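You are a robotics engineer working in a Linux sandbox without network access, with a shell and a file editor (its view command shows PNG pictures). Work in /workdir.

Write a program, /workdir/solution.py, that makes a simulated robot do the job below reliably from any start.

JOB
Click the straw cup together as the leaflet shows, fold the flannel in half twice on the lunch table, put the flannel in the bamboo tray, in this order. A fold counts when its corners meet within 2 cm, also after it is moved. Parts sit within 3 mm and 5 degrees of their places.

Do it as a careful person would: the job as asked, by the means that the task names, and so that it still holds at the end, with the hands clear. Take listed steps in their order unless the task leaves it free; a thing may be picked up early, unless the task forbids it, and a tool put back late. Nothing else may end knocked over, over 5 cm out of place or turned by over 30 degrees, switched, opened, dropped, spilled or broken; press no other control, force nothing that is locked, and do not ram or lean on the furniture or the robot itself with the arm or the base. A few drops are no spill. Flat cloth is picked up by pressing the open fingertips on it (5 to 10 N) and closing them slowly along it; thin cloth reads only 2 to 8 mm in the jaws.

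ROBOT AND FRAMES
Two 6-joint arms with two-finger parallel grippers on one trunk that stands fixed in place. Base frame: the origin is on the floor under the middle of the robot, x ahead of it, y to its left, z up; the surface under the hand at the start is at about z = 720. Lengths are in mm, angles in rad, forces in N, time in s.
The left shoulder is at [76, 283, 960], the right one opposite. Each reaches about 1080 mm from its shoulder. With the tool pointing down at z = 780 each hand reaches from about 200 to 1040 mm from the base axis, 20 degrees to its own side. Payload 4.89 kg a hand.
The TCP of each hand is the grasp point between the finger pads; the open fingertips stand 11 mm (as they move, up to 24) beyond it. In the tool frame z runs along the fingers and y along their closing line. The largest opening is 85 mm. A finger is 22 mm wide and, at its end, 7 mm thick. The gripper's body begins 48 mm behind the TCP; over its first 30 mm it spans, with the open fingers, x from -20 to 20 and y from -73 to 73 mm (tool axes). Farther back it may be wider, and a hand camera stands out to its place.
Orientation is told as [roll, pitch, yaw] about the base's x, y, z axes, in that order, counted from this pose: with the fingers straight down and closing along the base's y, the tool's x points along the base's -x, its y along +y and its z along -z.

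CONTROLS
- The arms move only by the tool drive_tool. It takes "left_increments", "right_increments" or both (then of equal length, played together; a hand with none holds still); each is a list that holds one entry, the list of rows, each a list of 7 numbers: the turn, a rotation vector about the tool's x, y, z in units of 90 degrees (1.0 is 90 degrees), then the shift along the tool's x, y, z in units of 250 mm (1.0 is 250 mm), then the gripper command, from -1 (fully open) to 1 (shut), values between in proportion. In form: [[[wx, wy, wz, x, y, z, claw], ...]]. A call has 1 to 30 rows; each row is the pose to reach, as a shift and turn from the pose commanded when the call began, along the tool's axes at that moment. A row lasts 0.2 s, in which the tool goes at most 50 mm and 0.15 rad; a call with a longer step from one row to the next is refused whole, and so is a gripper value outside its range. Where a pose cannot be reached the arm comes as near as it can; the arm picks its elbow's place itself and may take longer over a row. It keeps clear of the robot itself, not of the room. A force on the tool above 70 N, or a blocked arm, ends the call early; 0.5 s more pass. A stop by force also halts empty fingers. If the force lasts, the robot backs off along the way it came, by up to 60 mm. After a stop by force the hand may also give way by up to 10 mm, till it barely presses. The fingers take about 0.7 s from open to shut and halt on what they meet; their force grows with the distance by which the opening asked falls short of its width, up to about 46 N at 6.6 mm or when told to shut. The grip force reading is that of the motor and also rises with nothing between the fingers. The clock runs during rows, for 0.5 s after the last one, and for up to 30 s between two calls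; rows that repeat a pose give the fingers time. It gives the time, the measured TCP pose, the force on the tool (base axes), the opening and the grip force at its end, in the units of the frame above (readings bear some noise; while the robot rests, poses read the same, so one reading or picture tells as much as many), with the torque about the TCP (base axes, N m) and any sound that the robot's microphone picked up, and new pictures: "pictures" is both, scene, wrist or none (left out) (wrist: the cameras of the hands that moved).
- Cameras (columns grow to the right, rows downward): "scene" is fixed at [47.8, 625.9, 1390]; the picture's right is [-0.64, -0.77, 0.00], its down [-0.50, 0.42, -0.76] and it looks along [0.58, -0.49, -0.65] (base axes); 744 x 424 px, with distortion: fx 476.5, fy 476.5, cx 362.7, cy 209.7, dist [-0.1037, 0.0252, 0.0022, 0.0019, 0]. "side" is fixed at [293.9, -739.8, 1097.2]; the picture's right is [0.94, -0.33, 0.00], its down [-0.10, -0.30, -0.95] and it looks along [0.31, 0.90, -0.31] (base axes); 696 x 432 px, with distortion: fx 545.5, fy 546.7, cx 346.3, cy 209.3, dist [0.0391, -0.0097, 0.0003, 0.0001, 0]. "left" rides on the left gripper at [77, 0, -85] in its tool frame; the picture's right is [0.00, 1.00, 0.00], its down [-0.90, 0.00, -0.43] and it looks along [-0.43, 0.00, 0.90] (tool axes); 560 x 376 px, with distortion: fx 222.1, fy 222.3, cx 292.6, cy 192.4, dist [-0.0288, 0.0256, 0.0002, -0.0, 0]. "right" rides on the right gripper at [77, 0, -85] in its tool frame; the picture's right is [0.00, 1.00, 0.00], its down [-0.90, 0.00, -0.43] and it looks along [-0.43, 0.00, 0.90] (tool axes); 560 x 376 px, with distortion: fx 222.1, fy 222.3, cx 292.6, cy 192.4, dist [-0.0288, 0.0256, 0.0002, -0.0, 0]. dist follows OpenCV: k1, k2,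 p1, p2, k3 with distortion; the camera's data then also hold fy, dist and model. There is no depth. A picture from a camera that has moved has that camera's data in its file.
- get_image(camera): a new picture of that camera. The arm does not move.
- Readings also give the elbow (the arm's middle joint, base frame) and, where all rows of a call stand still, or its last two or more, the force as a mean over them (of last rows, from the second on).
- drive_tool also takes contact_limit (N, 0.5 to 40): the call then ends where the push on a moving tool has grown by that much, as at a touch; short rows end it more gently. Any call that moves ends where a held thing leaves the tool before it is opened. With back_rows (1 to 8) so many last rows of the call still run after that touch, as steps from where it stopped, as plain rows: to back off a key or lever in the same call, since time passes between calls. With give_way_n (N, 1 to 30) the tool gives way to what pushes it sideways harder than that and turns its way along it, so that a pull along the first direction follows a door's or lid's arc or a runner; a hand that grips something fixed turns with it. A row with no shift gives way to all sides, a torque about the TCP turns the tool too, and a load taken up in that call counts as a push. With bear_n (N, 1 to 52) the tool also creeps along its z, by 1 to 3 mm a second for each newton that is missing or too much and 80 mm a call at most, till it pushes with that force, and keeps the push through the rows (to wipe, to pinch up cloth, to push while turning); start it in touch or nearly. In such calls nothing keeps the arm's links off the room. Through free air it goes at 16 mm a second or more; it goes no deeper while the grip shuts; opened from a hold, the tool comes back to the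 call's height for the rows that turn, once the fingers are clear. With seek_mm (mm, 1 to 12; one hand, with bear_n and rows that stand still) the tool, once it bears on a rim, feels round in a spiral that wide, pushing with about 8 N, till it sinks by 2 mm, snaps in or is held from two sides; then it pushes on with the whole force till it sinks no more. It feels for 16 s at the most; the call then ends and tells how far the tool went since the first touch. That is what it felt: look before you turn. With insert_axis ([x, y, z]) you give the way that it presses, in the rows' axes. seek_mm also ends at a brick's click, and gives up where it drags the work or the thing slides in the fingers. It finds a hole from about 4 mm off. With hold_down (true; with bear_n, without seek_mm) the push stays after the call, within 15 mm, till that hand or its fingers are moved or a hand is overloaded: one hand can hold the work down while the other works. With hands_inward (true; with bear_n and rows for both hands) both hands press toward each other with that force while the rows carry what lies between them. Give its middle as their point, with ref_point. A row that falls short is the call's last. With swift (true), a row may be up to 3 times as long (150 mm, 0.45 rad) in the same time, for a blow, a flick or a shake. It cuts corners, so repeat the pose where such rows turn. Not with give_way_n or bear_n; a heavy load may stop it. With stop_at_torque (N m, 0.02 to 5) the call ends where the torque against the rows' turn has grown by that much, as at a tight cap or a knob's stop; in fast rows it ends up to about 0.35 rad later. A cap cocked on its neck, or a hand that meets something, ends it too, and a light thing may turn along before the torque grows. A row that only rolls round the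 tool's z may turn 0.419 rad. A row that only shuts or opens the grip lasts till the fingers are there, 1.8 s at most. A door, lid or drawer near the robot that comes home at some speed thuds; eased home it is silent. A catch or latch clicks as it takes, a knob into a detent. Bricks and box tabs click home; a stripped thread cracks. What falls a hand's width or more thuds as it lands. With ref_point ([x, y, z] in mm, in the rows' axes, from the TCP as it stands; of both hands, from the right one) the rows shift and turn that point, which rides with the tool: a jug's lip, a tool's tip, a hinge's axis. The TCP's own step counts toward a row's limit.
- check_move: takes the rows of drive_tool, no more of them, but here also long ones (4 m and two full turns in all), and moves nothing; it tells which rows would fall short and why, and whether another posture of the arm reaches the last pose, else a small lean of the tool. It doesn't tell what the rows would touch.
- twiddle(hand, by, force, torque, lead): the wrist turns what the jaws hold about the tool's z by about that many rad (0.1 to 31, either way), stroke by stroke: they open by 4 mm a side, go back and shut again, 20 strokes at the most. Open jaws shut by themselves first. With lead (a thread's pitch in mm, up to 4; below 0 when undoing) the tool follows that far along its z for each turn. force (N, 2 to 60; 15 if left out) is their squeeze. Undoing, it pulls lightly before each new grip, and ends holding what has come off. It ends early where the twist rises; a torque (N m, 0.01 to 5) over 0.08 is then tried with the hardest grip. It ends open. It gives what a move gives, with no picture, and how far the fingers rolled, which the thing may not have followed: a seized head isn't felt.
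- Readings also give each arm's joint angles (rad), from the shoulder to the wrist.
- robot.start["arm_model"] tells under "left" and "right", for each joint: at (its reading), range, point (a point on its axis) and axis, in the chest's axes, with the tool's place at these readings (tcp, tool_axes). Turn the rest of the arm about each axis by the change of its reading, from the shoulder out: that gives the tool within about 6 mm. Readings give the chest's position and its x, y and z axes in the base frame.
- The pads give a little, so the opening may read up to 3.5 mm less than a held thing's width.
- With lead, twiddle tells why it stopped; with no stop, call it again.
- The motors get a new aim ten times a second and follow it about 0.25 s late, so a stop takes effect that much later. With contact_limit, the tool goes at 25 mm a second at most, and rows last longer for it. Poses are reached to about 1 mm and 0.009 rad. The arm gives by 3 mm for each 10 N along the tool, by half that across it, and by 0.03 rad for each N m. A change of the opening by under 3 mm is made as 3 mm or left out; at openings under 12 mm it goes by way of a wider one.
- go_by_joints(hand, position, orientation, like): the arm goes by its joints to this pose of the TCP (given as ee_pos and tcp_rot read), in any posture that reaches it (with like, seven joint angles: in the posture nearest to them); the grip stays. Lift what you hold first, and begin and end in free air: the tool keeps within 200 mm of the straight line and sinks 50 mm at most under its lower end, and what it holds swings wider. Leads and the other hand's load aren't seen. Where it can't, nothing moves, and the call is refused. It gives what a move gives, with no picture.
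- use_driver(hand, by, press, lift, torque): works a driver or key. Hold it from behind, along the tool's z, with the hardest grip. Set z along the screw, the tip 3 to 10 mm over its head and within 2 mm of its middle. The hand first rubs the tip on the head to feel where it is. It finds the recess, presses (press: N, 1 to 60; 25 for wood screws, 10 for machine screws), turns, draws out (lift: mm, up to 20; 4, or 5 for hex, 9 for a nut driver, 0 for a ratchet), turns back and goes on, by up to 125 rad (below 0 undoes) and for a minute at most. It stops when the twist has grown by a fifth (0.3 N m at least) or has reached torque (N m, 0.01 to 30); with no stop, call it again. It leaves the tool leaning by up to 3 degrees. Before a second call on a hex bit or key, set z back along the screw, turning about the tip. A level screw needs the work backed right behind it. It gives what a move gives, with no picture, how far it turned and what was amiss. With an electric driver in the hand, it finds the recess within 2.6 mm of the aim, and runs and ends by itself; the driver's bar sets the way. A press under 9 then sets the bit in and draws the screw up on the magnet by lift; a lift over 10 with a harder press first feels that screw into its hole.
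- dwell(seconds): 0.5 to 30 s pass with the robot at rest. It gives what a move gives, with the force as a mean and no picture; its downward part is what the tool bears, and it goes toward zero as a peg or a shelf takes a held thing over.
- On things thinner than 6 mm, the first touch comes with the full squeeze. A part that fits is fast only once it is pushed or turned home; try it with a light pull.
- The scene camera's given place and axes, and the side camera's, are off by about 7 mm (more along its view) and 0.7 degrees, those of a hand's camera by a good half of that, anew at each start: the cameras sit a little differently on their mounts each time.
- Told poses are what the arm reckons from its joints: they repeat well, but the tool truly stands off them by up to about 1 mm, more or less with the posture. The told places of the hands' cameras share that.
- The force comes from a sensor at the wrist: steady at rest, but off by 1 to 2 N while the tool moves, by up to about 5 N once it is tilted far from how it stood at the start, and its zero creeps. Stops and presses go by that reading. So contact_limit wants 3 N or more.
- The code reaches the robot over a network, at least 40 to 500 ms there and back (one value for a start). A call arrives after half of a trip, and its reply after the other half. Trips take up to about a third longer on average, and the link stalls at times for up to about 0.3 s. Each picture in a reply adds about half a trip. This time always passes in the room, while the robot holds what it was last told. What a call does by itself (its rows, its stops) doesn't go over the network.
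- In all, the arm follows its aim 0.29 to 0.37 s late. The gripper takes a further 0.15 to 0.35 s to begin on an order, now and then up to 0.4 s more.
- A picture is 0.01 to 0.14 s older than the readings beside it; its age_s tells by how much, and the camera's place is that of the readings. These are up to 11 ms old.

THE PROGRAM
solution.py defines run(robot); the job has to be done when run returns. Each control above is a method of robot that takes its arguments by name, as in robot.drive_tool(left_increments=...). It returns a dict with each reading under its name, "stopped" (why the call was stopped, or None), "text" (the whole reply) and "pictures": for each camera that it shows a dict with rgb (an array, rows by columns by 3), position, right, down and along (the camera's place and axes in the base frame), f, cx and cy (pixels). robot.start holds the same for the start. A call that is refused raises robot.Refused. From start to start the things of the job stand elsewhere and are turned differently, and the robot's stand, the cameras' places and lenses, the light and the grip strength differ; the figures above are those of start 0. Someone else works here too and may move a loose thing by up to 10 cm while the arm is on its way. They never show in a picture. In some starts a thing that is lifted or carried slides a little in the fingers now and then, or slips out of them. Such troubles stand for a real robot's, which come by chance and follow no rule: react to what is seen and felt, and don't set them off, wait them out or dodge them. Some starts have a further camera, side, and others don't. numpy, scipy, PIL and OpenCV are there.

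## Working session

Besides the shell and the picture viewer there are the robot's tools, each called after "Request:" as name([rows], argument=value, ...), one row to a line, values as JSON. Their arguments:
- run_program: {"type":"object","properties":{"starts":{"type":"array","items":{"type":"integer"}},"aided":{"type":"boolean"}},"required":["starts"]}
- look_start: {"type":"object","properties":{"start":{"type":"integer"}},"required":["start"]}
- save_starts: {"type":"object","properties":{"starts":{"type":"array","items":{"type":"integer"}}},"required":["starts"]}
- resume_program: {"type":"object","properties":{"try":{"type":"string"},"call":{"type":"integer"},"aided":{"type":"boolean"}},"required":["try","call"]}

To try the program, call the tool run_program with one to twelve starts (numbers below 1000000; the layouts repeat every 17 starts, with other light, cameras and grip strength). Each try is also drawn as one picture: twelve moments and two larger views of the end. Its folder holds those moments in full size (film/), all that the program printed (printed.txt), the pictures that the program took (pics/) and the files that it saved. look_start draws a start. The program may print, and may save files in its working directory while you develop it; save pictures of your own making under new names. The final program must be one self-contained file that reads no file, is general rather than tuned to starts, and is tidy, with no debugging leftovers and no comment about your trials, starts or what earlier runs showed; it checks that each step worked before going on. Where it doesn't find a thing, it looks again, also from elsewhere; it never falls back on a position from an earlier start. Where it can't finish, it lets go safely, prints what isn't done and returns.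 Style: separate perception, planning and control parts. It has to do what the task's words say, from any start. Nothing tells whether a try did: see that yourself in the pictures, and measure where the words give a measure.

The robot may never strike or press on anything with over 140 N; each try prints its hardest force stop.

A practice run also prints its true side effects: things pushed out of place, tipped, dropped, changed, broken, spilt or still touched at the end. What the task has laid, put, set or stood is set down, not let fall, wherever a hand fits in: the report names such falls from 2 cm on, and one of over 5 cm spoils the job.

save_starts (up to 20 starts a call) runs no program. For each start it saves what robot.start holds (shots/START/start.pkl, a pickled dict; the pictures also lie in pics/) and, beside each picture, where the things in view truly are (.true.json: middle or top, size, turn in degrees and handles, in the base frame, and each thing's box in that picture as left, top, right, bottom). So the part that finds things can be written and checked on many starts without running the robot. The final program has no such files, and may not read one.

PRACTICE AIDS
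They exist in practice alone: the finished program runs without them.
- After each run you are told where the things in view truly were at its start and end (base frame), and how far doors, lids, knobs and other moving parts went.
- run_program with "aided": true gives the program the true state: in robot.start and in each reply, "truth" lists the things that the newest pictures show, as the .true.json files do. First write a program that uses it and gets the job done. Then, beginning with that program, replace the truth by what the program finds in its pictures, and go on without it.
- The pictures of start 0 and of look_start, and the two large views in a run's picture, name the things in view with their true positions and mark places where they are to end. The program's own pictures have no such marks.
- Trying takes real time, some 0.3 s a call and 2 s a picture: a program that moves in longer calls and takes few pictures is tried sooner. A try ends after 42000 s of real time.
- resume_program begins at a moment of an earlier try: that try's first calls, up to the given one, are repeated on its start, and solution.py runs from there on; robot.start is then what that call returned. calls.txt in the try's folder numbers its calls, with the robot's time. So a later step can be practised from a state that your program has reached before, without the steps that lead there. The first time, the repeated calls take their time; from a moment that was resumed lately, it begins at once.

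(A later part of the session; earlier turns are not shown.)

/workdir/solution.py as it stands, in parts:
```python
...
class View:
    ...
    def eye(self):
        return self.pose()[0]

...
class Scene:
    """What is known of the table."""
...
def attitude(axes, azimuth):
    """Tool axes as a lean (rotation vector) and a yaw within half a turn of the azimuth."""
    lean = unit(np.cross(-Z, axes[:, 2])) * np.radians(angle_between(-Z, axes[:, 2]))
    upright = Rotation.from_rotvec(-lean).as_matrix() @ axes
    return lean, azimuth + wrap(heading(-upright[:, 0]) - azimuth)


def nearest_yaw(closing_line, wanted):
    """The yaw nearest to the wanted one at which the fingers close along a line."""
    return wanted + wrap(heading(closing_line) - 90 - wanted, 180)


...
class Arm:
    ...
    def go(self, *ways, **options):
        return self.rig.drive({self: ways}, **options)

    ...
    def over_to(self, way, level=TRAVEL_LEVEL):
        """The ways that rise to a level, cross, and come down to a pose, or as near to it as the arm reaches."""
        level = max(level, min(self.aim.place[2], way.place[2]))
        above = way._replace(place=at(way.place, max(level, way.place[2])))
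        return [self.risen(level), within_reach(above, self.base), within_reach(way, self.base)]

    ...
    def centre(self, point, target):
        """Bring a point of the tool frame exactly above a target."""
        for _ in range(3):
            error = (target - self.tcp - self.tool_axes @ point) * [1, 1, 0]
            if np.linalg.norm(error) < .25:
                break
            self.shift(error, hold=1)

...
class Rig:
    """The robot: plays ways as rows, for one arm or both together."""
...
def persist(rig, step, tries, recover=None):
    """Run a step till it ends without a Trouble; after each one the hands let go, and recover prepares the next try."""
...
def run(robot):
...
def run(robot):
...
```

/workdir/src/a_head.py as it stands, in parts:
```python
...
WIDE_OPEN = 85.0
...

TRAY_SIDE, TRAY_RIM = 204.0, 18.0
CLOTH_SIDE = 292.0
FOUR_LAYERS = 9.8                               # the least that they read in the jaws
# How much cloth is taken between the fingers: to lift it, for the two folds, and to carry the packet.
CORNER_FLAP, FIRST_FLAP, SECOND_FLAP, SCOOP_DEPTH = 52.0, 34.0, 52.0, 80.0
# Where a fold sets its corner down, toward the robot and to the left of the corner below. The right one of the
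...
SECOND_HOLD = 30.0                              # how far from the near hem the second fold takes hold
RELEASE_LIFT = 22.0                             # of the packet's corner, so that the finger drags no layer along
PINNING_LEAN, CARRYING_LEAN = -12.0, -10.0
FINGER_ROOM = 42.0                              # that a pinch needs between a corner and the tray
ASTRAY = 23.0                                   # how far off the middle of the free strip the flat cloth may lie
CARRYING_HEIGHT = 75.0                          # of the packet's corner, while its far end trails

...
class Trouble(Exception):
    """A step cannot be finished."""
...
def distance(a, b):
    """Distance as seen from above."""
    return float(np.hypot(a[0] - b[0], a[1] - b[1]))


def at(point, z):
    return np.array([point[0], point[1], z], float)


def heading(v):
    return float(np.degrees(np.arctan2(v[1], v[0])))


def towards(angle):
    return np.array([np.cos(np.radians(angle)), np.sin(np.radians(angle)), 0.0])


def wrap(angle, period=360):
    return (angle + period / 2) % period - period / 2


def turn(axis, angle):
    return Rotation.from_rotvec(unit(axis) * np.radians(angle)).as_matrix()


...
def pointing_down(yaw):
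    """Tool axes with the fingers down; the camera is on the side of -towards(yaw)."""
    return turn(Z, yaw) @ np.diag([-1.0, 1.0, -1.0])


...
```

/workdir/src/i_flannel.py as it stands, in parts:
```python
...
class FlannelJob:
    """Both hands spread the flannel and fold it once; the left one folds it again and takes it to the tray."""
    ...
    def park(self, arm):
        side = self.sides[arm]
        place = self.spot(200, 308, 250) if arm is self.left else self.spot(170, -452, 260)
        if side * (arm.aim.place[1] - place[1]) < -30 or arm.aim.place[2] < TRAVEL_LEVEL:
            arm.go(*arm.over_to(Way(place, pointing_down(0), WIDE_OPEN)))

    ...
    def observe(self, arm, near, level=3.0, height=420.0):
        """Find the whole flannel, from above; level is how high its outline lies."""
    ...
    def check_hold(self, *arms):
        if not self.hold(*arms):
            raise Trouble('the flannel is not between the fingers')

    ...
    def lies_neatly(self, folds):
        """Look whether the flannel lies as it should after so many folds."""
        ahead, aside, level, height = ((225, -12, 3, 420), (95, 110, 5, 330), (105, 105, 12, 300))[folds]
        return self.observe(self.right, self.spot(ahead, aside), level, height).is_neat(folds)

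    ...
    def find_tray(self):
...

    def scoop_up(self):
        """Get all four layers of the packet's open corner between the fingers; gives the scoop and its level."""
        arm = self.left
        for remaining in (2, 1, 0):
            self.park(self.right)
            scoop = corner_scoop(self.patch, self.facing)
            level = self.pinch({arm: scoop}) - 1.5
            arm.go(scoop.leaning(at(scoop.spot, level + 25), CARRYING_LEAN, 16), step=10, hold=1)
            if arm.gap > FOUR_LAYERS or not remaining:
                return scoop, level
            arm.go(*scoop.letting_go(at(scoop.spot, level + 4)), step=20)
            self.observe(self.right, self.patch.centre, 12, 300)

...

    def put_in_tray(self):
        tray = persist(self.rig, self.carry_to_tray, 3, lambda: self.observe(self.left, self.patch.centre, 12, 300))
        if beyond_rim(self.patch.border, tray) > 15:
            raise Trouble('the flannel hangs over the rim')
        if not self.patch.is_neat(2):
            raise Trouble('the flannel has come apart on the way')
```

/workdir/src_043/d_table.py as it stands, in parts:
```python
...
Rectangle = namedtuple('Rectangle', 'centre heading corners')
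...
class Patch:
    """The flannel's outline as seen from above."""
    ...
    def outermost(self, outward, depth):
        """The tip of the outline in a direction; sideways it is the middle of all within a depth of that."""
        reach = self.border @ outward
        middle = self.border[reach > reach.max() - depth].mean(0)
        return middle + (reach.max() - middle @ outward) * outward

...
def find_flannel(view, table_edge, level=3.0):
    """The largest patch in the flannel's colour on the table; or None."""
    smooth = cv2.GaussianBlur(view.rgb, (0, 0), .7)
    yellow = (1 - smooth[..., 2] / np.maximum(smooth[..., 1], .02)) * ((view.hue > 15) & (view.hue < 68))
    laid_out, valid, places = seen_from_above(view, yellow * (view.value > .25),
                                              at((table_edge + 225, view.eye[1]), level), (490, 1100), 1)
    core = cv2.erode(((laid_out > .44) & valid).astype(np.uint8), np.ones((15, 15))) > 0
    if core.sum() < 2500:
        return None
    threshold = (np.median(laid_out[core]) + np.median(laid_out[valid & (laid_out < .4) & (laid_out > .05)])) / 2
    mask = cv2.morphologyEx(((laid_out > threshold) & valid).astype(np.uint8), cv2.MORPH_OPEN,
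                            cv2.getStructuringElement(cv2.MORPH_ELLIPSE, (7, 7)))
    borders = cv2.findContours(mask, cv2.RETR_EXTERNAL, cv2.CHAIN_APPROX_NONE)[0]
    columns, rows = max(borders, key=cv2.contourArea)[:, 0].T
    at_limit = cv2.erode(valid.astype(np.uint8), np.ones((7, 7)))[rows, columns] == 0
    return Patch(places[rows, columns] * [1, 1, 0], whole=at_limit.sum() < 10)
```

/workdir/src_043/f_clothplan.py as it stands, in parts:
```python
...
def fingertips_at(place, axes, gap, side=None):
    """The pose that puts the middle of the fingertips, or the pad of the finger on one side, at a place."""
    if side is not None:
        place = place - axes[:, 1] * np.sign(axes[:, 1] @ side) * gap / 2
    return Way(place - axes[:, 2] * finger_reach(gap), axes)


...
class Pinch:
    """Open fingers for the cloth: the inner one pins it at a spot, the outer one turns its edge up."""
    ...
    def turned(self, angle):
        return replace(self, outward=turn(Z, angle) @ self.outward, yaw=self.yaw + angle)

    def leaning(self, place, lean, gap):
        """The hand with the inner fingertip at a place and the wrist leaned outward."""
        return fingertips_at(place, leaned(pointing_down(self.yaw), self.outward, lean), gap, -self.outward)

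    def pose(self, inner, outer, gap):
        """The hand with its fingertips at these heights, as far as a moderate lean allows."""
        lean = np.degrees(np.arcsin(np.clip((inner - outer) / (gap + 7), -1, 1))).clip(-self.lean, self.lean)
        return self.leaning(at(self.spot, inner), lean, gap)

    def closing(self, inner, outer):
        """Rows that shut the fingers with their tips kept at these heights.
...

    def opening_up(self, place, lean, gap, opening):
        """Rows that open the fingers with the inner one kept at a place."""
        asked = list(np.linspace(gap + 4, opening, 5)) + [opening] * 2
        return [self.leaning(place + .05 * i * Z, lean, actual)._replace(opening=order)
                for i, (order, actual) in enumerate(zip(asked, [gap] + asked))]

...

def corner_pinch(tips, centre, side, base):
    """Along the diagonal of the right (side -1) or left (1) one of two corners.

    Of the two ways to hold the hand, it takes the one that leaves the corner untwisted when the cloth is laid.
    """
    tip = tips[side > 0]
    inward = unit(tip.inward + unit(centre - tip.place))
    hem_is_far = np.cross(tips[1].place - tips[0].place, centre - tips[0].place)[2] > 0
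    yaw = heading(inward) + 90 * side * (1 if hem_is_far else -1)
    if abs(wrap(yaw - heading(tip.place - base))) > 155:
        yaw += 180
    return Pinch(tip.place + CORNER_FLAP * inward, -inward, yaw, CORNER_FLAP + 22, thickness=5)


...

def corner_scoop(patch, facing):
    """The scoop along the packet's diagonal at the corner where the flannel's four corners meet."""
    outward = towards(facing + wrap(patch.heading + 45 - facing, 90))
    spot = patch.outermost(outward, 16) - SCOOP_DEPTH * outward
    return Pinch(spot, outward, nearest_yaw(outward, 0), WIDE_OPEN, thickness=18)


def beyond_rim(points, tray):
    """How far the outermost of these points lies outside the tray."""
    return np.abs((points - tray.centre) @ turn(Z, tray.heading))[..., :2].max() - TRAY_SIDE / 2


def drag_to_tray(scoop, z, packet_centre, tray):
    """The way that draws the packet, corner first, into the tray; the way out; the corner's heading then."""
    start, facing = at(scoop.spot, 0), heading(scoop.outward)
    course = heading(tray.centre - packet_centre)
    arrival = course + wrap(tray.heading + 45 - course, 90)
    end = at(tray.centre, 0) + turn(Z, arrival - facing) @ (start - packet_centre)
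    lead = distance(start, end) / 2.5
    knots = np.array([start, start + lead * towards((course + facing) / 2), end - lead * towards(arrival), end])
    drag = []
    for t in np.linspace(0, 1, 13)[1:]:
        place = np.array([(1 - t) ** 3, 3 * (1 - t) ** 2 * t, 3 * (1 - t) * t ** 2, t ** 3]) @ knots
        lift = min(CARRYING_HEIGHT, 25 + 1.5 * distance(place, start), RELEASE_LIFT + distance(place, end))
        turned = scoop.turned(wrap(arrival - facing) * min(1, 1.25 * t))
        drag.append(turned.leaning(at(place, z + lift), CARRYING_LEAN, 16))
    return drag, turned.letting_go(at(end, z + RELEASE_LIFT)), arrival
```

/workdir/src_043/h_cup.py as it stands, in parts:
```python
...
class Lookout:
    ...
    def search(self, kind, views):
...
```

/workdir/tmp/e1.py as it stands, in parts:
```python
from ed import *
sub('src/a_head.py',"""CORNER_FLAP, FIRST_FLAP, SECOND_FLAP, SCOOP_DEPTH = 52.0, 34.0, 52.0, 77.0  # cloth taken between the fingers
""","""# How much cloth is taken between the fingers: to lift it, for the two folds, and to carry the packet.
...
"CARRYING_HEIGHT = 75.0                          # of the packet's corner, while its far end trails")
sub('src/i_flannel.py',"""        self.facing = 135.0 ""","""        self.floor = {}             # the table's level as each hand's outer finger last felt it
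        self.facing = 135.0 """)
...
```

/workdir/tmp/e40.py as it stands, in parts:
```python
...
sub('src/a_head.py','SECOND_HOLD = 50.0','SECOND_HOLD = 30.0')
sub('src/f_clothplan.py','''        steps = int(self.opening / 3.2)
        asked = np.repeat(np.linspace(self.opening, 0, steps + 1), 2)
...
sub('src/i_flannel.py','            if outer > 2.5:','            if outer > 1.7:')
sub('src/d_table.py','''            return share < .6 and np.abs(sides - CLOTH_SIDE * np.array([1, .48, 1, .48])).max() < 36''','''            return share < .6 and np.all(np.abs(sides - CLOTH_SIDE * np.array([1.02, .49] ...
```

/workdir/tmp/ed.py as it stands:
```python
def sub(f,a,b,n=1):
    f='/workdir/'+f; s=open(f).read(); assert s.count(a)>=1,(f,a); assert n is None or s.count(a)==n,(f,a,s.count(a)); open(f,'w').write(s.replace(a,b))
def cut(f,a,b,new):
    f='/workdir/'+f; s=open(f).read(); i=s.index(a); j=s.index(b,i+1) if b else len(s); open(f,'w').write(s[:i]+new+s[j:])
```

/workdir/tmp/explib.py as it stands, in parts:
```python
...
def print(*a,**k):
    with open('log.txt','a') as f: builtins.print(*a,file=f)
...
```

```bash
cd /workdir; ls tmp; nproc; sed -n 75,135p src/e_plan.py; grep -n "EDGE" runs/044_start39[35]/log.txt; tail -25 runs/044_start395/calls.txt | cut -c1-150; grep -n -A8 ">> lies_neatly 2" runs/044_start395/log.txt | cut -c1-330
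```

```text
a.png
a.txt
an11.py
b.png
b.txt
build.py
camlib.py
cases.py
ce.py
ce2.py
ce3.py
col.py
cuponly.py
dbg.py
dec.py
drop.py
e1.py
e10.py
e11.py
e12.py
e13.py
e14.py
e15.py
e16.py
e17.py
e18.py
e19.py
e2.py
e20.py
e21.py
e22.py
e23.py
e24.py
e25.py
e26.py
e27.py
e28.py
e29.py
e3.py
e4.py
e40.py
e5.py
e6.py
e7.py
e8.py
e9.py
ed.py
ev.py
exp10.py
exp11.py
exp12.py
exp13.py
exp14.py
exp14_full.py
exp7.py
exp8.py
exp9.py
explib.py
f1pics.py
f2pics.py
fs2.py
fs3.py
fs4.py
fs5.py
fs6.py
fsum.sh
full.py
g1.py
geo.py
hem.py
lib.py
logtool.py
m.png
mock.py
mont.py
nocup.py
o.png
o1.txt
o2.txt
packs.py
peek.py
pinchview.py
pk.py
pk1.py
pk2.py
pk3.py
pk4.py
plib.py
probe.py
quick.py
reach.py
reg.py
reg2.py
room.py
sc.py
src_before_e6
st.py
strips.py
sum.sh
sv.py
t1.py
t10.py
t11.py
t12.py
t13.py
t14.py
t15.py
t16.py
t2.py
t20.py
t21.py
t22.py
t23.py
t24.py
t3.py
t4.py
t5.py
t6.py
t7.py
t8.py
t9.py
tamp.py
tp.py
un.py
undo.py
var.py
2
        return np.array([self.edge + 210, self.board.corners[:, 1].max() + 100, 0])

    @property
    def cloth_line(self):
        """y of the middle of the free strip between the board and the tray."""
        return self.board.corners[:, 1].max() + 197


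def attitude(axes, azimuth):
    """Tool axes as a lean (rotation vector) and a yaw within half a turn of the azimuth."""
    lean = unit(np.cross(-Z, axes[:, 2])) * np.radians(angle_between(-Z, axes[:, 2]))
    upright = Rotation.from_rotvec(-lean).as_matrix() @ axes
    return lean, azimuth + wrap(heading(-upright[:, 0]) - azimuth)


def nearest_yaw(closing_line, wanted):
    """The yaw nearest to the wanted one at which the fingers close along a line."""
    return wanted + wrap(heading(closing_line) - 90 - wanted, 180)


def overreach(way, base):
    """How much too far from the arm's base a pose lies."""
    wrist = way.place - WRIST_LENGTH * way.axes[:, 2] - at(base, SHOULDER_LEVEL)
    return max(0.0, np.hypot(*wrist[:2]) - np.sqrt(max(WRIST_REACH ** 2 - wrist[2] ** 2, 0)))


def within_reach(way, base):
    return way._replace(place=way.place + overreach(way, base) * unit(base - at(way.place, 0)))


def camera_above(place, height, yaw):
    return Way(at(place, height) - pointing_down(yaw) @ CAMERA_PLACE, pointing_down(yaw), WIDE_OPEN)


def camera_on(place, height, base):
    """The pose that shows a place clear of the fingers, from as nearly above as the arm reaches."""
    eye = at(base + unit(at(place, 0) - base) * min(distance(place, base), 750), height)
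    ray = at(place, 0) - eye
    axes = turn(np.cross(-Z, ray), angle_between(-Z, ray)) @ leaned(pointing_down(0), X, 8)
    return Way(eye - axes @ CAMERA_PLACE, axes, WIDE_OPEN)


def clearance(scene, obstacles, place, axes, gap):
    """Room around the hand; room above the table or the board counts fourfold."""
    boxes = hand_boxes(gap)
    local = (obstacles - place) @ axes
    local = local[((local > boxes[:, 0].min(0) - 15) & (local < boxes[:, 1].max(0) + 15)).all(1)]
    outside = np.maximum(boxes[:, None, 0] - local, local - boxes[:, None, 1])
    around = np.linalg.norm(outside.clip(0), axis=2) + outside.max(2).clip(max=0)
    corners = place + box_corners(boxes).reshape(-1, 3) @ axes.T
    return min(around.min(initial=15), 4 * (corners[:, 2] - scene.level(corners)).min())


def passing_height(obstacles, start, end, below, radius=55):
    """Lowest level for the TCP between two places, for a hand or load that reaches so far below it."""
    way = at(end, 0) - at(start, 0)
    offsets = (obstacles - start) * [1, 1, 0]
    off = np.linalg.norm(offsets - np.outer((offsets @ way / max(way @ way, 1)).clip(0, 1), way), axis=1)
    needed = obstacles[:, 2] + np.select([off < radius + 10, off < 125], [below + 12, -35], -1e3)
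    return max(needed.max(), below + 22)

runs/044_start393/log.txt:35:   EDGE 298.0 -402.0 board Rect([546.5, -296.4, 8.0] 0.0) [545.0, -295.0, 742.0] mount [-1.69, 3.49, -4.49, -0.53, 0.06, 0.04] table 720.0
runs/044_start395/log.txt:35:   EDGE 448.0 -402.0 board Rect([696.3, -346.8, 8.0] 0.0) [695.0, -345.0, 742.0] mount [-2.76, -1.79, -1.9, 0.13, 0.23, 0.15] table 720.0
78 283.4 s drive_tool
79 284.8 s drive_tool
80 286.5 s drive_tool
81 293.5 s drive_tool
82 297.5 s drive_tool
83 298.9 s drive_tool
84 303.1 s drive_tool
85 310.0 s drive_tool
86 312.4 s drive_tool
87 316.7 s drive_tool
88 320.9 s drive_tool
89 323.4 s drive_tool
90 327.1 s drive_tool
91 328.4 s drive_tool
92 331.1 s drive_tool
93 332.4 s drive_tool
94 333.8 s drive_tool
95 341.0 s drive_tool
96 347.1 s drive_tool
97 348.5 s drive_tool
98 350.8 s drive_tool
99 356.8 s drive_tool
100 359.8 s drive_tool
101 362.6 s drive_tool
102 365.4 s drive_tool
193:>> lies_neatly 2
194->> observe right [553.0, 70.2, 0.0] 12 300
195-   312.4 l n7 [648.0, 273.2, 250.0] > [650.7, 273.2, 249.1] y-0 l0 F[-0.1, -0.6, -0.5] g85.1/0.0  
196-   316.7 r n17 [617.4, 70.2, 205.1] > [614.3, 70.2, 204.7] y0 l8 F[0.9, -1.3, 1.1] g85.1/0.0 wrist  
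197-<< find_flannel . Patch(whole True area 0.260 c [598.0, 37.0] hd 7.7 sides [151.0, 155.0, 141.0, 149.0] rag 7 corners [[518.0, 103.0], [530.0, -47.0], [682.0, -22.0], [666.0, 118.0]] tips [[519.8, 96.9], [531.3, -45.2], [682.7, -18.5], [666.3, 114.0]])
198-<< observe  Patch(whole True area 0.260 c [598.0, 37.0] hd 7.7 sides [151.0, 155.0, 141.0, 149.0] rag 7 corners [[518.0, 103.0], [530.0, -47.0], [682.0, -22.0], [666.0, 118.0]] tips [[519.8, 96.9], [531.3, -45.2], [682.7, -18.5], [666.3, 114.0]])
199-   CLOTH seen [[520.0, 94.0, 3.0], [516.0, 95.0, 28.0], [520.0, 101.0, 14.0], [519.0, 96.0, 9.0]] open 0.26 top 38.0 c [595.0, 39.0] max 7
200-<< lies_neatly  True
201->> put_in_tray
```

```bash
cd /workdir; cat src/b_view.py; sed -n 1,75p src/h_cup.py; for s in 390 391 392 393 394 395 396 397 398 399 400 401; do python3 - <<E
import re,numpy as np
L=open('runs/044_start$s/log.txt').read().split('\n')
e=float([l for l in L if 'EDGE' in l][0].split()[1]); err=[l for l in L if 'EDGE' in l][0].split()[2]
i=[k for k,l in enumerate(L) if l.startswith('>> put_in_tray')][0]
s=[l for l in L[:i] if l.startswith('   CLOTH seen')][-1]; C=np.array(eval(re.search(r'\[\[.*?\]\]',s)[0]))
o=[l for l in L[:i] if l.startswith('<< observe')][-1]
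print($s,'edge',e,err,'corner',(C.mean(0)-[e,0,0]).round(),re.search(r'c \[.*?\] hd \S+',o)[0], [l for l in L if 'TRUE tray' in l][0])
E
done
```

```text
# ---------------------------------------------------------------------------
# Perception: pictures
# ---------------------------------------------------------------------------

class Camera:
    """What has been learnt about a hand camera."""

    def __init__(self):
        self.mount = np.zeros(6)    # shift (mm) and turn (rad) from the told place, in its own axes
        self.gains = None           # colour balance that gives the table a set tone


class View:
    """A hand camera's picture without lens distortion, with the hand's pose at that time."""

    def __init__(self, shot, camera, table_height, tcp, tool_axes, gap):
        self.camera, self.tcp, self.tool_axes, self.gap = camera, tcp, tool_axes, gap
        self.told_eye = np.array(shot['position'], float) - table_height * Z
        u, _, vt = np.linalg.svd(np.column_stack([shot['right'], shot['down'], shot['along']]))
        self.told_axes = u @ vt
        self.focal = np.array([shot['f'], shot.get('fy', shot['f'])], float)
        self.centre = np.array([shot['cx'], shot['cy']], float)
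        raw = np.asarray(shot['rgb'])[..., :3].astype(np.float32)
        self.size = np.array(raw.shape[1::-1])
        matrix = np.array([[self.focal[0], 0, self.centre[0]], [0, self.focal[1], self.centre[1]], [0, 0, 1]])
        maps = cv2.initUndistortRectifyMap(matrix, np.array(shot.get('dist', np.zeros(5)), float), None,
                                           matrix, tuple(int(n) for n in self.size), cv2.CV_32FC1)
        raw = cv2.remap(raw, *maps, cv2.INTER_CUBIC, borderMode=cv2.BORDER_REPLICATE).clip(0, 255)
        inside = np.all([(m >= 1) & (m <= n - 2) for m, n in zip(maps, self.size)], 0)
        self.clear = inside & ~self._hand_mask()
        if camera.gains is None:
            camera.gains = table_balance(raw[self.clear])
        self.burnt = raw.max(2) > 250
        self.rgb = raw * camera.gains
        self.rgb /= np.percentile(self.rgb[self.clear].max(1), 75)
        hsv = cv2.cvtColor(cv2.GaussianBlur(self.rgb, (0, 0), .6), cv2.COLOR_RGB2HSV)
        self.hue, self.saturation, self.value = cv2.split(hsv)
        self._masks = {}

    def pose(self, mount=None):
        mount = self.camera.mount if mount is None else mount
        return (self.told_eye + self.told_axes @ mount[:3],
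                self.told_axes @ Rotation.from_rotvec(mount[3:]).as_matrix())

    @property
    def eye(self):
        return self.pose()[0]

    def project(self, points, mount=None):
        eye, axes = self.pose(mount)
        local = (np.asarray(points, float) - eye) @ axes
        return local[..., :2] / np.maximum(local[..., 2:], 1) * self.focal + self.centre

    def on_level(self, pixels, z):
        """Where the rays of these pixels meet the level z."""
        eye, axes = self.pose()
        flat = (np.asarray(pixels, float) - self.centre) / self.focal
        rays = np.concatenate([flat, np.ones_like(flat[..., :1])], -1) @ axes.T
        return eye + rays * (z - eye[2]) / np.minimum(rays[..., 2:], -1e-3)

    def sample(self, image, pixels):
        return map_coordinates(image.astype(np.float32, copy=False), [pixels[..., 1], pixels[..., 0]], order=1)

    def _hand_mask(self):
        mask = np.zeros(self.size[::-1], np.uint8)
        for corners in box_corners(hand_boxes(self.gap)[2:]):
            pixels = self.project(self.tcp + corners @ self.tool_axes.T)
            cv2.fillConvexPoly(mask, cv2.convexHull(pixels.clip(-3000, 3000).astype(np.int32)), 1)
        return cv2.dilate(mask, np.ones((9, 9), np.uint8)) > 0

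    def behind_hand(self, points, margin=1.5):
        """Which points the fingers hide."""
        start = (points - self.tcp) @ self.tool_axes
        way = (self.eye - self.tcp) @ self.tool_axes - start
        way = np.where(np.abs(way) < 1e-6, 1e-6, way)
        boxes = hand_boxes(self.gap)[2:, :, None]
        a, b = (boxes[:, 0] - margin - start) / way, (boxes[:, 1] + margin - start) / way
        enter, leave = np.minimum(a, b).max(2), np.maximum(a, b).min(2)
        return ((enter < leave) & (leave > 0) & (enter < 1)).any(0)

    def mask(self, kind):
        """The pixels in a part's colour."""
        if kind.name not in self._masks:
            found = np.any([((self.hue - low) % 360 <= high - low) & (self.saturation >= pale) & (self.saturation <= full)
                            for low, high, pale, full in kind.colours], 0)
            self._masks[kind.name] = (found & (self.value > .1)).astype(np.float32)
        return self._masks[kind.name]


def table_balance(pixels):
    """Channel gains from a picture that mostly shows the light wooden table."""
    brightness = pixels.sum(1)
    light = pixels[brightness > np.percentile(brightness, 45)]
    unburnt = light[light.max(1) < 250]
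    tone = np.median(unburnt if len(unburnt) > 2000 else light, 0)
    return (np.array([1, .87, .64]) / tone).astype(np.float32)


# ---------------------------------------------------------------------------
# The job: the cup
# ---------------------------------------------------------------------------

class Lookout:
    """The right hand's camera keeps the scene up to date."""

    POSTS = ((600, -210, 0, 0), (600, -210, 0, 25), (520, -480, 0, 15), (650, -50, 30, 10), (600, -350, -70, 10))

    def __init__(self, rig, scene):
        self.rig, self.arm, self.scene = rig, rig.right, scene
        self.ruled_out = {}     # by kind: a place where it has just been missed

    def overviews(self):
        """Ever more pictures from high up."""
        views = []
        for x, y, yaw, lean in self.POSTS:
            way = Way(np.array([x, y, 335.0]), leaned(pointing_down(yaw), towards(yaw), lean))
            views.append(self.arm.look(*self.arm.over_to(way)))
            yield views

    def views_around(self, middle, height):
        arm = self.arm
        ways = [camera_above(middle - .18 * height * towards(yaw), height, yaw)
                for yaw in heading(middle - arm.base) + np.array([-90, 0, 90])]
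        return [arm.look(*arm.over_to(way, height - 85)) for way in ways]

    def search(self, kind, views):
        scene = self.scene
        if kind is HOLDER and scene.in_cup:
            face = search_seated(scene.cup_face, views, scene.may_hold_a_part)
            return face and Body(HOLDER, at(face.foot, 0), Z)
        missed = self.ruled_out.get(kind)
        return search(kind, views, lambda place: scene.may_hold_a_part(place)
                      and (missed is None or distance(place, missed) > 20), scene.bodies.get(kind))

    def search_widely(self, kind):
        for views in self.overviews():
            body = self.search(kind, views[-1:])
            if body:
                return body
        raise Trouble(f'the {kind.name} is nowhere to be seen')

    def survey(self):
        """Find the table's edge, the parts and the board; then gauge the table's height and the camera."""
        scene = self.scene
        for views in self.overviews():
            if len(views) > 1:
                scene.edge = scene.edge or find_table_edge(views[-1])
            if scene.edge and len(views) > 1:
                found = {kind: scene.bodies.get(kind) or self.search(kind, views[-2:]) for kind in (HOLDER,) + PARTS}
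                scene.bodies = {kind: body for kind, body in found.items() if body}
                if len(scene.bodies) > 3:
                    middle = np.median([body.foot for body in scene.bodies.values()], 0)
                    scene.board = find_rectangle(views, BOARD_SIDES, at(middle, BOARD_THICKNESS), 130)
                if scene.board and len(scene.bodies) == len(found):
                    break
        if not scene.board or HOLDER not in scene.bodies:
            raise Trouble('the holder or the board with the parts is nowhere to be seen')
        self.gauge_table()
        self.gauge_camera()
        scene.edge = find_table_edge(views[1]) or scene.edge

    def gauge_table(self):
        arm, spot = self.arm, assembly_spot(self.scene)
        arm.go(*arm.over_to(Way(at(spot, 50), pointing_down(0), 14)))
        if not arm.touch(at(spot, 0), 4):
            raise Trouble('the table is not where it was seen')
        level = arm.tcp[2] - finger_reach(arm.gap)
        if abs(level) > 2.5:
            self.rig.set_table_level(level)

    def gauge_camera(self):
        """Views from three sides tell how the camera sits on the hand, and just where the parts are."""
        scene = self.scene
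390 edge 446.0 -404.0 corner [ 77. 129.  14.] c [594.0, 69.0] hd 1.0    TRUE tray ([654.0, 338.0, 729.0], 33.0)
391 edge 349.0 -401.0 corner [ 86. 212.  15.] c [504.0, 148.0] hd -1.8    TRUE tray ([519.0, 421.0, 729.0], 20.0)
392 edge 397.0 -403.0 corner [ 79. 207.  15.] c [548.0, 146.0] hd 3.9    TRUE tray ([665.0, 436.0, 729.0], 4.0)
393 edge 298.0 -402.0 corner [ 38. 158.  12.] c [408.0, 100.0] hd 4.8    TRUE tray ([563.0, 322.0, 729.0], 87.0)
394 edge 446.0 -404.0 corner [ 81. 153.  15.] c [602.0, 93.0] hd 3.6    TRUE tray ([612.0, 354.0, 729.0], 25.0)
395 edge 448.0 -402.0 corner [71. 96. 14.] c [598.0, 37.0] hd 7.7    TRUE tray ([611.0, 342.0, 729.0], 30.0)
396 edge 448.0 -402.0 corner [ 62. 218.  18.] c [584.0, 153.0] hd 1.2    TRUE tray ([705.0, 381.0, 729.0], 4.0)
397 edge 444.0 -406.0 corner [ 68. 196.  14.] c [586.0, 143.0] hd 7.0    TRUE tray ([651.0, 406.0, 729.0], 7.0)
398 edge 399.0 -401.0 corner [63. 46. 13.] c [533.0, -20.0] hd 0.4    TRUE tray ([647.0, 211.0, 729.0], 12.0)
399 edge 446.0 -404.0 corner [ 66. 233.  14.] c [590.0, 174.0] hd 5.1    TRUE tray ([711.0, 453.0, 729.0], 79.0)
400 edge 399.0 -401.0 corner [75. 60. 14.] c [547.0, -2.0] hd 0.5    TRUE tray ([546.0, 285.0, 729.0], 87.0)
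401 edge 445.0 -405.0 corner [ 65. 152.  14.] c [584.0, 94.0] hd 6.5    TRUE tray ([637.0, 355.0, 729.0], 77.0)
```

```bash
cd /workdir; cp -r src src_044; cd tmp; cat > e2.py <<'E'
from ed import *
sub('src/a_head.py',"""FOUR_LAYERS = 9.8                               # the least that they read in the jaws
""","""FOUR_LAYERS = 4.0                               # the least that they read in the jaws
""")
sub('src/a_head.py',"SCOOP_DEPTH = 52.0, 34.0, 52.0, 80.0","PACKET_FLAP = 52.0, 34.0, 52.0, 45.0")
sub('src/a_head.py',"""RELEASE_LIFT = 22.0                             # of the packet's corner, so that the finger drags no layer along
PINNING_LEAN, CARRYING_LEAN = -12.0, -10.0
""","""PINNING_LEAN, CARRYING_LEAN = -12.0, 38.0
OVERHANG = 40.0                                 # of the packet's corner, so that a finger gets under it
PACKET_TOP = 16.0                               # under a light touch
""")
sub('src/a_head.py',"""CARRYING_HEIGHT = 75.0                          # of the packet's corner, while its far end trails""",
"""CARRYING_HEIGHT = 205.0                         # at which the hanging packet clears the tray's rim""")
sub('src/a_head.py',"TRAY_SIDE, TRAY_RIM = 204.0, 18.0","TRAY_SIDE, TRAY_RIM, TRAY_FLOOR = 204.0, 18.0, 5.0")
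sub('src/d_table.py',"at((table_edge + 225, view.eye[1]), level), (490, 1100), 1)","at((table_edge + 195, view.eye[1]), level), (550, 1100), 1)")
cut('src/f_clothplan.py',"    def opening_up(self","def corner_pinch(",'''    def opening_up(self, inner, outer):
        """Rows that open the fingers with their tips kept at these heights, and lift them."""
        asked = np.r_[np.linspace(self.thickness + 4, self.opening, 12), self.opening, self.opening]
        return ([self.pose(inner, outer, actual)._replace(opening=order)
                 for order, actual in zip(asked, np.r_[self.thickness, asked])]
                + [self.pose(inner + 60, outer + 60, self.opening)])


''')
cut('src/f_clothplan.py',"def corner_scoop(","def beyond_rim(",'''def open_corner(packet, facing):
    """Tip and outward direction of the packet's corner that faces about this way."""
    outward = towards(facing + wrap(packet.heading + 45 - facing, 90))
    return packet.outermost(outward, 16), outward


def push_to_edge(packet, facing, edge, z):
    """The open fingers push the packet's creased side along an arc, till its corner juts out over the table's edge."""
    tip, outward = open_corner(packet, facing)
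    onward, spin = turn(Z, 45) @ outward, wrap(180 - heading(outward))
    behind = packet.centre - (((packet.centre - packet.border) @ onward).max() + 7) * onward
    travel = edge - OVERHANG + distance(tip, packet.centre) - packet.centre[0]
    turns = [turn(Z, spin * t) for t in np.linspace(0, 1, 9)]
    course = np.cumsum([0 * X] + [(a + b) @ onward for a, b in zip(turns, turns[1:])], 0)
    axes = pointing_down(nearest_yaw(np.cross(Z, onward), 0))
    hands = [(behind - 14 * onward, axes)] + [(packet.centre + shift * travel / course[-1, 0]
                                               + spun @ (behind - packet.centre), spun @ axes)
                                              for shift, spun in zip(course, turns)]
    hands.append((hands[-1][0] - 12 * turns[-1] @ onward, hands[-1][1]))
    return [fingertips_at(at(place, z), axes, WIDE_OPEN)._replace(opening=WIDE_OPEN) for place, axes in hands]


def jutting_corner_pinch(packet):
    """The leaning hand has one finger on the packet, and the other one under its corner."""
    tip, outward = open_corner(packet, 180)
    return Pinch(tip - PACKET_FLAP * outward, outward, nearest_yaw(outward, 80), 80, 7, CARRYING_LEAN)


''')
cut('src/f_clothplan.py',"def drag_to_tray(",None,'''def carry_ways(pinch, packet_centre, tray):
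    """The ways that lift the packet by its corner and lay it in the tray, far end first; and the pinch there."""
    arrival = 80 + wrap(tray.heading + 45 - 80, 90)
    spin = arrival - heading(pinch.outward) % 360
    there = replace(pinch.turned(spin), spot=at(tray.centre, 0) + turn(Z, spin) @ (pinch.spot - packet_centre))
    ways = [hand.leaning(at(hand.spot - slope * rise * hand.outward, level + rise), CARRYING_LEAN, hand.thickness)
            for hand, level, slope, rises in ((pinch, PACKET_TOP, .6, (20, CARRYING_HEIGHT - PACKET_TOP)),
                                              (there, RELEASE, .85, (CARRYING_HEIGHT - RELEASE, 0)))
            for rise in rises]
    return ways, there


''')
sub('src/a_head.py',"PACKET_TOP = 16.0 ","RELEASE = 24.0\nPACKET_TOP = 16.0 ")
cut('src/i_flannel.py',"    def scoop_up(self","    def put_in_tray(",'''    def bring_to_edge(self):
        """Push the packet till the corner where the flannel's four corners meet juts out over the table's edge."""
        arm = self.right
        self.park(self.left)
        ways = push_to_edge(self.patch, self.facing, self.scene.edge, self.floor.get(arm, 0) + 2.5)
        arm.go(*arm.over_to(ways[0]._replace(place=ways[0].place + 40 * Z), 130))
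        arm.go(*ways, step=8)
        arm.shift(60 * Z)
        self.facing = 180.0
        self.observe(arm, at((self.scene.edge + 20, self.patch.centre[1] - 35), 0), 8, 300)

    def carry_to_tray(self):
        """Take the packet by all four corners, so that they cannot shift, and lay it in the tray; gives the tray."""
        arm = self.left
        self.bring_to_edge()
        tray = self.find_tray()
        pinch = jutting_corner_pinch(self.patch)
        above, around = (pinch.leaning(at(pinch.spot, PACKET_TOP + up), CARRYING_LEAN, pinch.opening) for up in (70, 0))
        arm.go(*arm.over_to(above._replace(opening=pinch.opening), 130))
        arm.go(around, step=12)
        arm.go(*pinch.closing(PACKET_TOP, -WIDE_OPEN), hold=1)
        ways, there = carry_ways(pinch, self.patch.centre, tray)
        arm.go(*ways, step=20)
        self.check_hold(arm)
        arm.go(*there.opening_up(RELEASE, TRAY_FLOOR + 6), step=20)
        self.facing, tray = heading(there.outward), self.find_tray()
        if beyond_rim(self.observe(arm, tray.centre, 12, 300).centre, tray) > -20:
            raise Trouble('the flannel does not come to lie in the tray')
        return tray

''')
E
python3 e2.py; cat > res.py <<'E'


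_CAP = 1e9
_PEEK = {'carry_to_tray'}
def _MAIN(robot):
    st = dict(robot.start); st.setdefault('arm_model', {s: {'point': [[60, y, 960]]} for s, y in (('left', 420), ('right', -420))})
    class R:
        start = st; Refused = robot.Refused
        drive_tool = staticmethod(robot.drive_tool); check_move = staticmethod(robot.check_move)
    rig, scene = Rig(R), Scene()
    scene.edge, by = _STATE[:2]
    scene.board = Rectangle(np.array([700, by - 115, 8.0]), 0, np.array([[700, by, 8.0]]))
    rig.right.camera.mount = np.array(_STATE[2]) / [1, 1, 1, 57, 57, 57]
    job = FlannelJob(rig, scene)
    job.lies_neatly(2)
    persist(rig, job.put_in_tray, 1)
E
cat > mkres.py <<'E'
import sys,re,subprocess
d=f'/workdir/runs/{sys.argv[1]}'; L=open(d+'/log.txt').read().split('\n')
e=[l for l in L if 'EDGE' in l][0]; edge=float(e.split()[1]); by=eval(re.search(r'Rect\((\[.*?\])',e)[1])[1]+118; m=eval(re.search(r'mount (\[.*?\])',e)[1])
i=[k for k,l in enumerate(L) if l.startswith('>> put_in_tray')][0]
t=[l.split()[0] for l in L[:i] if re.match(r'   [\d.]+ [lr] n',l)][-1]
call=[l.split()[0] for l in open(d+'/calls.txt') if f' {t} s' in l]
open('/workdir/tmp/state.py','w').write(f'\n_STATE = {edge}, {by}, {m}\n')
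print('call',call,t); subprocess.run(['python3','/workdir/tmp/build.py','dbg','res','state']+sys.argv[2:])
E
cd ..; python3 tmp/mkres.py 044_start393 peek; python3 - <<'E'
import numpy as np
exec(open('/workdir/solution.py').read().split('# ======== debugging')[0])
np.set_printoptions(precision=0,suppress=True)
sq=np.array([[73,73,0],[-73,73,0],[-73,-73,0],[73,-73,0.]])@turn(Z,5).T+[598,37,0]
b=np.vstack([np.linspace(a,c,146,endpoint=False) for a,c in zip(sq,np.roll(sq,-1,0))])
p=Patch(b,True)
for w in push_to_edge(p,135,448,2): print(w.place,attitude(w.axes,0)[1].__round__())
E
```

```text
2173 lines
call ['83'] 280.0
[692.  45.  13.] 5
[678.  44.  13.] 5
[665.  49.  13.] 10
[651.  53.  13.] 15
[638.  56.  13.] 20
[624.  58.  13.] 25
[610.  59.  13.] 30
[595.  58.  13.] 35
[582.  56.  13.] 40
[568.  53.  13.] 45
[576.  62.  13.] 45
```

Request:
resume_program(try="044_start393", call=83, aided=true)

```text
start 393: the program crashed; ended at 384 s after 47 calls; force stops 0; side effects: none; picture: runs/046_start393/film.png
truly, at the start (base frame, mm): two-handled cup holder middle [623.0, -55.0, 756.0], turned -2.0 degrees; white cup liner middle [590.0, -217.0, 773.0], turned -90.0 degrees; purple name band middle [587.0, -313.0, 735.0], turned -90.0 degrees; blue straw middle [595.0, -390.0, 790.0], turned -90.0 degrees; yellow cup lid middle [500.0, -220.0, 742.0], turned -90.0 degrees; pink mouthpiece middle [495.0, -305.0, 743.0], turned -90.0 degrees; green straw cover middle [500.0, -375.0, 762.0], turned -90.0 degrees; flannel middle [545.0, 143.0, 740.0], its own corners [[450.0, 157.0, 723.0], [532.0, 83.0, 723.0], [719.0, 176.0, 723.0], [507.0, 241.0, 757.0]], 35% lying open; lunch table top [700.0, 50.0, 720.0], turned 180.0 degrees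; cloth tray top [563.0, 322.0, 725.0], turned -93.0 degrees; cup parts board middle [545.0, -295.0, 742.0], turned -90.0 degrees; bamboo tray middle [563.0, 322.0, 729.0], turned -93.0 degrees; straw cup leaflet middle [868.0, 147.0, 853.0], turned -104.0 degrees
truly, at the end (base frame, mm): two-handled cup holder middle [398.0, -470.0, 756.0], turned -90.0 degrees; white cup liner middle [590.0, -217.0, 773.0], turned -90.0 degrees; purple name band middle [587.0, -313.0, 735.0], turned -90.0 degrees; blue straw middle [595.0, -390.0, 790.0], turned -90.0 degrees; yellow cup lid middle [500.0, -220.0, 742.0], turned -90.0 degrees; pink mouthpiece middle [495.0, -305.0, 743.0], turned -90.0 degrees; green straw cover middle [500.0, -375.0, 762.0], turned -90.0 degrees; flannel middle [351.0, 78.0, 733.0], its own corners [[263.0, 80.0, 712.0], [257.0, 75.0, 742.0], [251.0, 90.0, 722.0], [258.0, 75.0, 722.0]], 28% lying open; lunch table top [700.0, 50.0, 720.0], turned 180.0 degrees; cloth tray top [563.0, 322.0, 725.0], turned -93.0 degrees; cup parts board middle [545.0, -295.0, 742.0], turned -90.0 degrees; bamboo tray middle [563.0, 322.0, 729.0], turned -93.0 degrees
Traceback (most recent call last):
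  File "solution.py", line 2127, in run
    try: _MAIN(robot)
         ~~~~~^^^^^^^
  File "solution.py", line 2146, in _MAIN
    persist(rig, job.put_in_tray, 1)
    ~~~~~~~^^^^^^^^^^^^^^^^^^^^^^^^^
  File "solution.py", line 1408, in persist
    return step()
  File "solution.py", line 2081, in g
    try: r = f(*a, **k)
             ~^^^^^^^^^
  File "solution.py", line 2014, in put_in_tray
    tray = persist(self.rig, self.carry_to_tray, 3, lambda: self.observe(self.left, self.patch.centre, 12, 300))
  File "solution.py", line 1408, in persist
    return step()
  File "solution.py", line 2081, in g
    try: r = f(*a, **k)
             ~^^^^^^^^^
  File "solution.py", line 2002, in carry_to_tray
    arm.go(around, step=12)
    ~~~~~~^^^^^^^^^^^^^^^^^
  File "solution.py", line 1267, in go
    return self.rig.drive({self: ways}, **options)
           ~~~~~~~~~~~~~~^^^^^^^^^^^^^^^^^^^^^^^^^
  File "solution.py", line 1365, in drive
    stopped = self._play({arm: rows[:count] for arm, rows in poses.items()}, lenient, **options, **wanted)
  File "solution.py", line 2160, in _play6
    r = _play5(s, poses, lenient, **o)
  File "solution.py", line 2091, in _play2
    r = _play(s, poses, lenient, **o); R = s.readings
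  File "solution.py", line 1398, in _play
    raise Trouble(f'the {short[0].side} hand does not reach')
<run_path>.Trouble: the left hand does not reach
```

```bash
cd /workdir; cut -c1-260 runs/046_start393/log.txt | head -60; ls runs/046_start393/pics | grep png | head -30
```

```text
>> lies_neatly 2
>> observe right [403.0, 123.6, 0.0] 12 300
   281.8 r n5 [467.4, 123.6, 205.1] > [467.9, 123.3, 205.0] y0 l8 F[0.5, -0.1, 0.2] g85.2/0.0 wrist  
<< find_flannel . Patch(whole True area 0.270 c [408.0, 100.0] hd 4.8 sides [158.0, 151.0, 155.0, 148.0] rag 11 corners [[330.0, 171.0], [338.0, 13.0], [488.0, 33.0], [477.0, 188.0]] tips [[335.7, 164.4], [339.4, 14.7], [487.3, 35.6], [470.2, 179.4]])
<< observe  Patch(whole True area 0.270 c [408.0, 100.0] hd 4.8 sides [158.0, 151.0, 155.0, 148.0] rag 11 corners [[330.0, 171.0], [338.0, 13.0], [488.0, 33.0], [477.0, 188.0]] tips [[335.7, 164.4], [339.4, 14.7], [487.3, 35.6], [470.2, 179.4]])
   CLOTH seen [[339.0, 155.0, 3.0], [334.0, 153.0, 30.0], [336.0, 169.0, 8.0], [333.0, 154.0, 9.0]] open 0.28 top 37.0 c [408.0, 98.0] max 16
<< lies_neatly  True
>> put_in_tray
>> carry_to_tray
   283.6 r n5 [505.6, 108.0, 53.2] > [506.2, 108.0, 53.3] y5 l0 F[0.7, 0.1, 0.4] g85.2/0.0 wrist  
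   CLOTH peek [[339.0, 155.0, 3.0], [334.0, 153.0, 30.0], [336.0, 169.0, 8.0], [333.0, 154.0, 9.0]] open 0.28 top 37.0 c [408.0, 98.0] max 16
   285.8 r n7 [491.7, 106.8, 13.2] > [491.9, 107.1, 13.2] y5 l0 F[1.6, 0.2, 0.1] g85.2/0.1 wrist  
   CLOTH peek [[338.0, 155.0, 3.0], [333.0, 152.0, 30.0], [336.0, 169.0, 8.0], [332.0, 154.0, 9.0]] open 0.28 top 36.0 c [407.0, 98.0] max 17
   287.9 r n7 [460.3, 125.6, 13.2] > [460.5, 125.3, 13.5] y22 l0 F[1.3, -0.6, -0.2] g85.2/0.1 wrist  
   CLOTH peek [[301.0, 132.0, 3.0], [296.0, 128.0, 30.0], [294.0, 145.0, 9.0], [295.0, 129.0, 9.0]] open 0.27 top 44.0 c [382.0, 95.0] max 17
   290.0 r n7 [424.9, 134.2, 13.2] > [424.3, 134.3, 13.4] y40 l0 F[0.9, -0.1, 0.2] g85.2/0.0 wrist  
   CLOTH peek [[270.0, 95.0, -1.0], [266.0, 90.0, 27.0], [260.0, 105.0, 7.0], [265.0, 90.0, 7.0]] open 0.27 top 46.0 c [358.0, 83.0] max 16
   291.5 r n4 [422.9, 143.0, 13.2] > [423.2, 142.7, 13.4] y45 l0 F[0.3, 0.1, -0.2] g85.2/0.0 wrist  
   CLOTH peek [[265.0, 85.0, -5.0], [260.0, 79.0, 24.0], [254.0, 94.0, 4.0], [260.0, 80.0, 4.0]] open 0.28 top 36.0 c [354.0, 80.0] max 16
   292.6 r n2 [422.9, 143.0, 73.2] > [422.8, 142.5, 73.3] y45 l0 F[0.6, -0.1, -0.2] g85.2/0.0 wrist  
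   CLOTH peek [[265.0, 85.0, -5.0], [260.0, 79.0, 24.0], [254.0, 94.0, 4.0], [260.0, 80.0, 4.0]] open 0.28 top 36.0 c [354.0, 80.0] max 16
>> observe right [318.0, 64.8, 0.0] 8 300
   295.5 r n11 [382.4, 64.8, 205.1] > [382.9, 65.1, 205.3] y0 l8 F[0.7, 0.4, -0.4] g85.2/0.1 wrist  
<< find_flannel . Patch(whole True area 0.281 c [353.0, 82.0] hd 44.2 sides [166.0, 153.0, 154.0, 151.0] rag 14 corners [[241.0, 95.0], [350.0, -30.0], [460.0, 77.0], [357.0, 192.0]] tips [[254.9, 88.6], [350.5, -27.5], [457.0, 80.5], [356.0, 186.6]])
<< observe  Patch(whole True area 0.281 c [353.0, 82.0] hd 44.2 sides [166.0, 153.0, 154.0, 151.0] rag 14 corners [[241.0, 95.0], [350.0, -30.0], [460.0, 77.0], [357.0, 192.0]] tips [[254.9, 88.6], [350.5, -27.5], [457.0, 80.5], [356.0, 186.6]])
   CLOTH seen [[265.0, 85.0, -5.0], [260.0, 79.0, 24.0], [254.0, 94.0, 4.0], [260.0, 80.0, 4.0]] open 0.28 top 36.0 c [354.0, 80.0] max 16
>> find_tray
   299.1 r n14 [468.0, -433.4, 260.0] > [468.3, -433.0, 259.8] y-0 l0 F[0.2, 0.6, 0.4] g85.2/0.1  
   301.2 l n7 [597.4, 356.6, 305.1] > [598.0, 356.6, 304.9] y-0 l8 F[-0.6, -0.2, -0.2] g85.2/0.1 wrist  
<< find_rectangle (.) Rect([564.4, 332.8, 18.0] 87.5)
<< find_tray  Rect([564.4, 332.8, 18.0] 87.5)
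   TRUE tray ([563.0, 322.0, 729.0], 87.0)
   303.7 l n7 [442.0, 233.2, 224.3] > [442.4, 233.8, 224.4] y41 l13 F[0.3, 0.2, 0.5] g80.3/0.0 wrist  
   CLOTH peek [[265.0, 85.0, -5.0], [260.0, 79.0, 24.0], [254.0, 94.0, 4.0], [260.0, 80.0, 4.0]] open 0.28 top 36.0 c [354.0, 80.0] max 16
   306.2 l n9 [260.6, 89.3, 71.4] > [259.9, 90.3, 71.3] y89 l38 F[0.6, -0.5, 1.1] g80.3/0.0 wrist  
   CLOTH peek [[265.0, 85.0, -5.0], [260.0, 79.0, 24.0], [254.0, 94.0, 4.0], [260.0, 80.0, 4.0]] open 0.28 top 36.0 c [354.0, 80.0] max 16
!! carry_to_tray: the left hand does not reach
>> let_go
   308.8 l n3 [259.9, 90.6, 70.2] > [259.9, 90.7, 70.2] y89 l38 F[0.8, -0.2, 0.8] g85.2/0.0  
   310.7 l n6 [259.9, 90.6, 215.0] > [260.0, 90.7, 214.8] y89 l38 F[0.5, -0.5, -0.2] g85.2/0.0  
>> let_go
>> observe left [352.9, 82.4, 0.0] 12 300
   314.8 l n17 [417.3, 82.4, 205.1] > [417.6, 82.3, 204.3] y0 l8 F[-1.0, -0.6, -0.2] g85.2/0.1 wrist  
<< find_flannel . Patch(whole True area 0.263 c [355.0, 82.0] hd 42.4 sides [158.0, 149.0, 151.0, 146.0] rag 12 corners [[249.0, 93.0], [351.0, -28.0], [458.0, 76.0], [358.0, 190.0]] tips [[260.7, 86.9], [350.9, -25.1], [455.0, 78.8], [358.1, 183.0]])
<< observe  Patch(whole True area 0.263 c [355.0, 82.0] hd 42.4 sides [158.0, 149.0, 151.0, 146.0] rag 12 corners [[249.0, 93.0], [351.0, -28.0], [458.0, 76.0], [358.0, 190.0]] tips [[260.7, 86.9], [350.9, -25.1], [455.0, 78.8], [358.1, 183.0]])
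   CLOTH seen [[265.0, 85.0, -5.0], [260.0, 79.0, 24.0], [254.0, 94.0, 4.0], [260.0, 80.0, 4.0]] open 0.28 top 36.0 c [354.0, 80.0] max 16
>> carry_to_tray
   317.2 l n8 [498.0, 326.6, 250.0] > [499.0, 325.7, 248.7] y0 l0 F[-0.7, -0.2, 0.2] g85.2/0.1  
   319.4 r n7 [450.0, -184.8, 204.3] > [450.5, -183.7, 204.4] y18 l0 F[0.5, -0.2, 0.2] g85.2/0.1 wrist  
   CLOTH peek [[265.0, 85.0, -5.0], [260.0, 79.0, 24.0], [254.0, 94.0, 4.0], [260.0, 80.0, 4.0]] open 0.28 top 36.0 c [354.0, 80.0] max 16
   322.2 r n10 [426.0, 146.7, 53.2] > [426.0, 146.7, 53.7] y42 l0 F[0.5, 0.0, 0.6] g85.2/0.0 wrist  
   CLOTH peek [[265.0, 85.0, -5.0], [260.0, 79.0, 24.0], [254.0, 94.0, 4.0], [260.0, 80.0, 4.0]] open 0.28 top 36.0 c [354.0, 80.0] max 16
   324.3 r n7 [415.7, 137.2, 13.2] > [415.6, 137.2, 13.4] y42 l0 F[0.9, 0.9, 0.0] g85.2/0.1 wrist  
   CLOTH peek [[265.0, 85.0, -5.0], [260.0, 79.0, 24.0], [254.0, 94.0, 4.0], [260.0, 80.0, 4.0]] open 0.28 top 38.0 c [353.0, 79.0] max 16
   327.1 r n10 [419.1, 146.0, 13.2] > [419.1, 145.7, 13.7] y45 l0 F[0.2, -0.5, -0.2] g85.2/0.0 wrist  
   CLOTH peek [[264.0, 82.0, -6.0], [258.0, 77.0, 23.0], [252.0, 91.0, 3.0], [259.0, 77.0, 3.0]] open 0.28 top 36.0 c [352.0, 79.0] max 16
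   328.2 r n2 [419.1, 146.0, 73.2] > [418.9, 145.7, 73.3] y45 l0 F[0.4, 0.1, -0.3] g85.2/0.2 wrist  
   CLOTH peek [[264.0, 82.0, -6.0], [258.0, 77.0, 23.0], [252.0, 91.0, 3.0], [259.0, 77.0, 3.0]] open 0.28 top 36.0 c [352.0, 79.0] max 16
>> observe right [318.0, 46.7, 0.0] 8 300
   331.1 r n11 [382.4, 46.7, 205.1] > [382.9, 46.9, 205.8] y-0 l8 F[0.3, 0.7, 0.1] g85.2/0.0 wrist  
110_right.png
111_right.png
112_right.png
113_right.png
114_right.png
115_right.png
117_right.png
118_right.png
119_right.png
121_left.png
122_left.png
123_left.png
125_left.png
128_left.png
130_right.png
131_right.png
132_right.png
134_right.png
135_right.png
136_right.png
138_left.png
139_left.png
140_left.png
142_left.png
145_left.png
147_right.png
148_right.png
149_right.png
150_right.png
152_right.png
```

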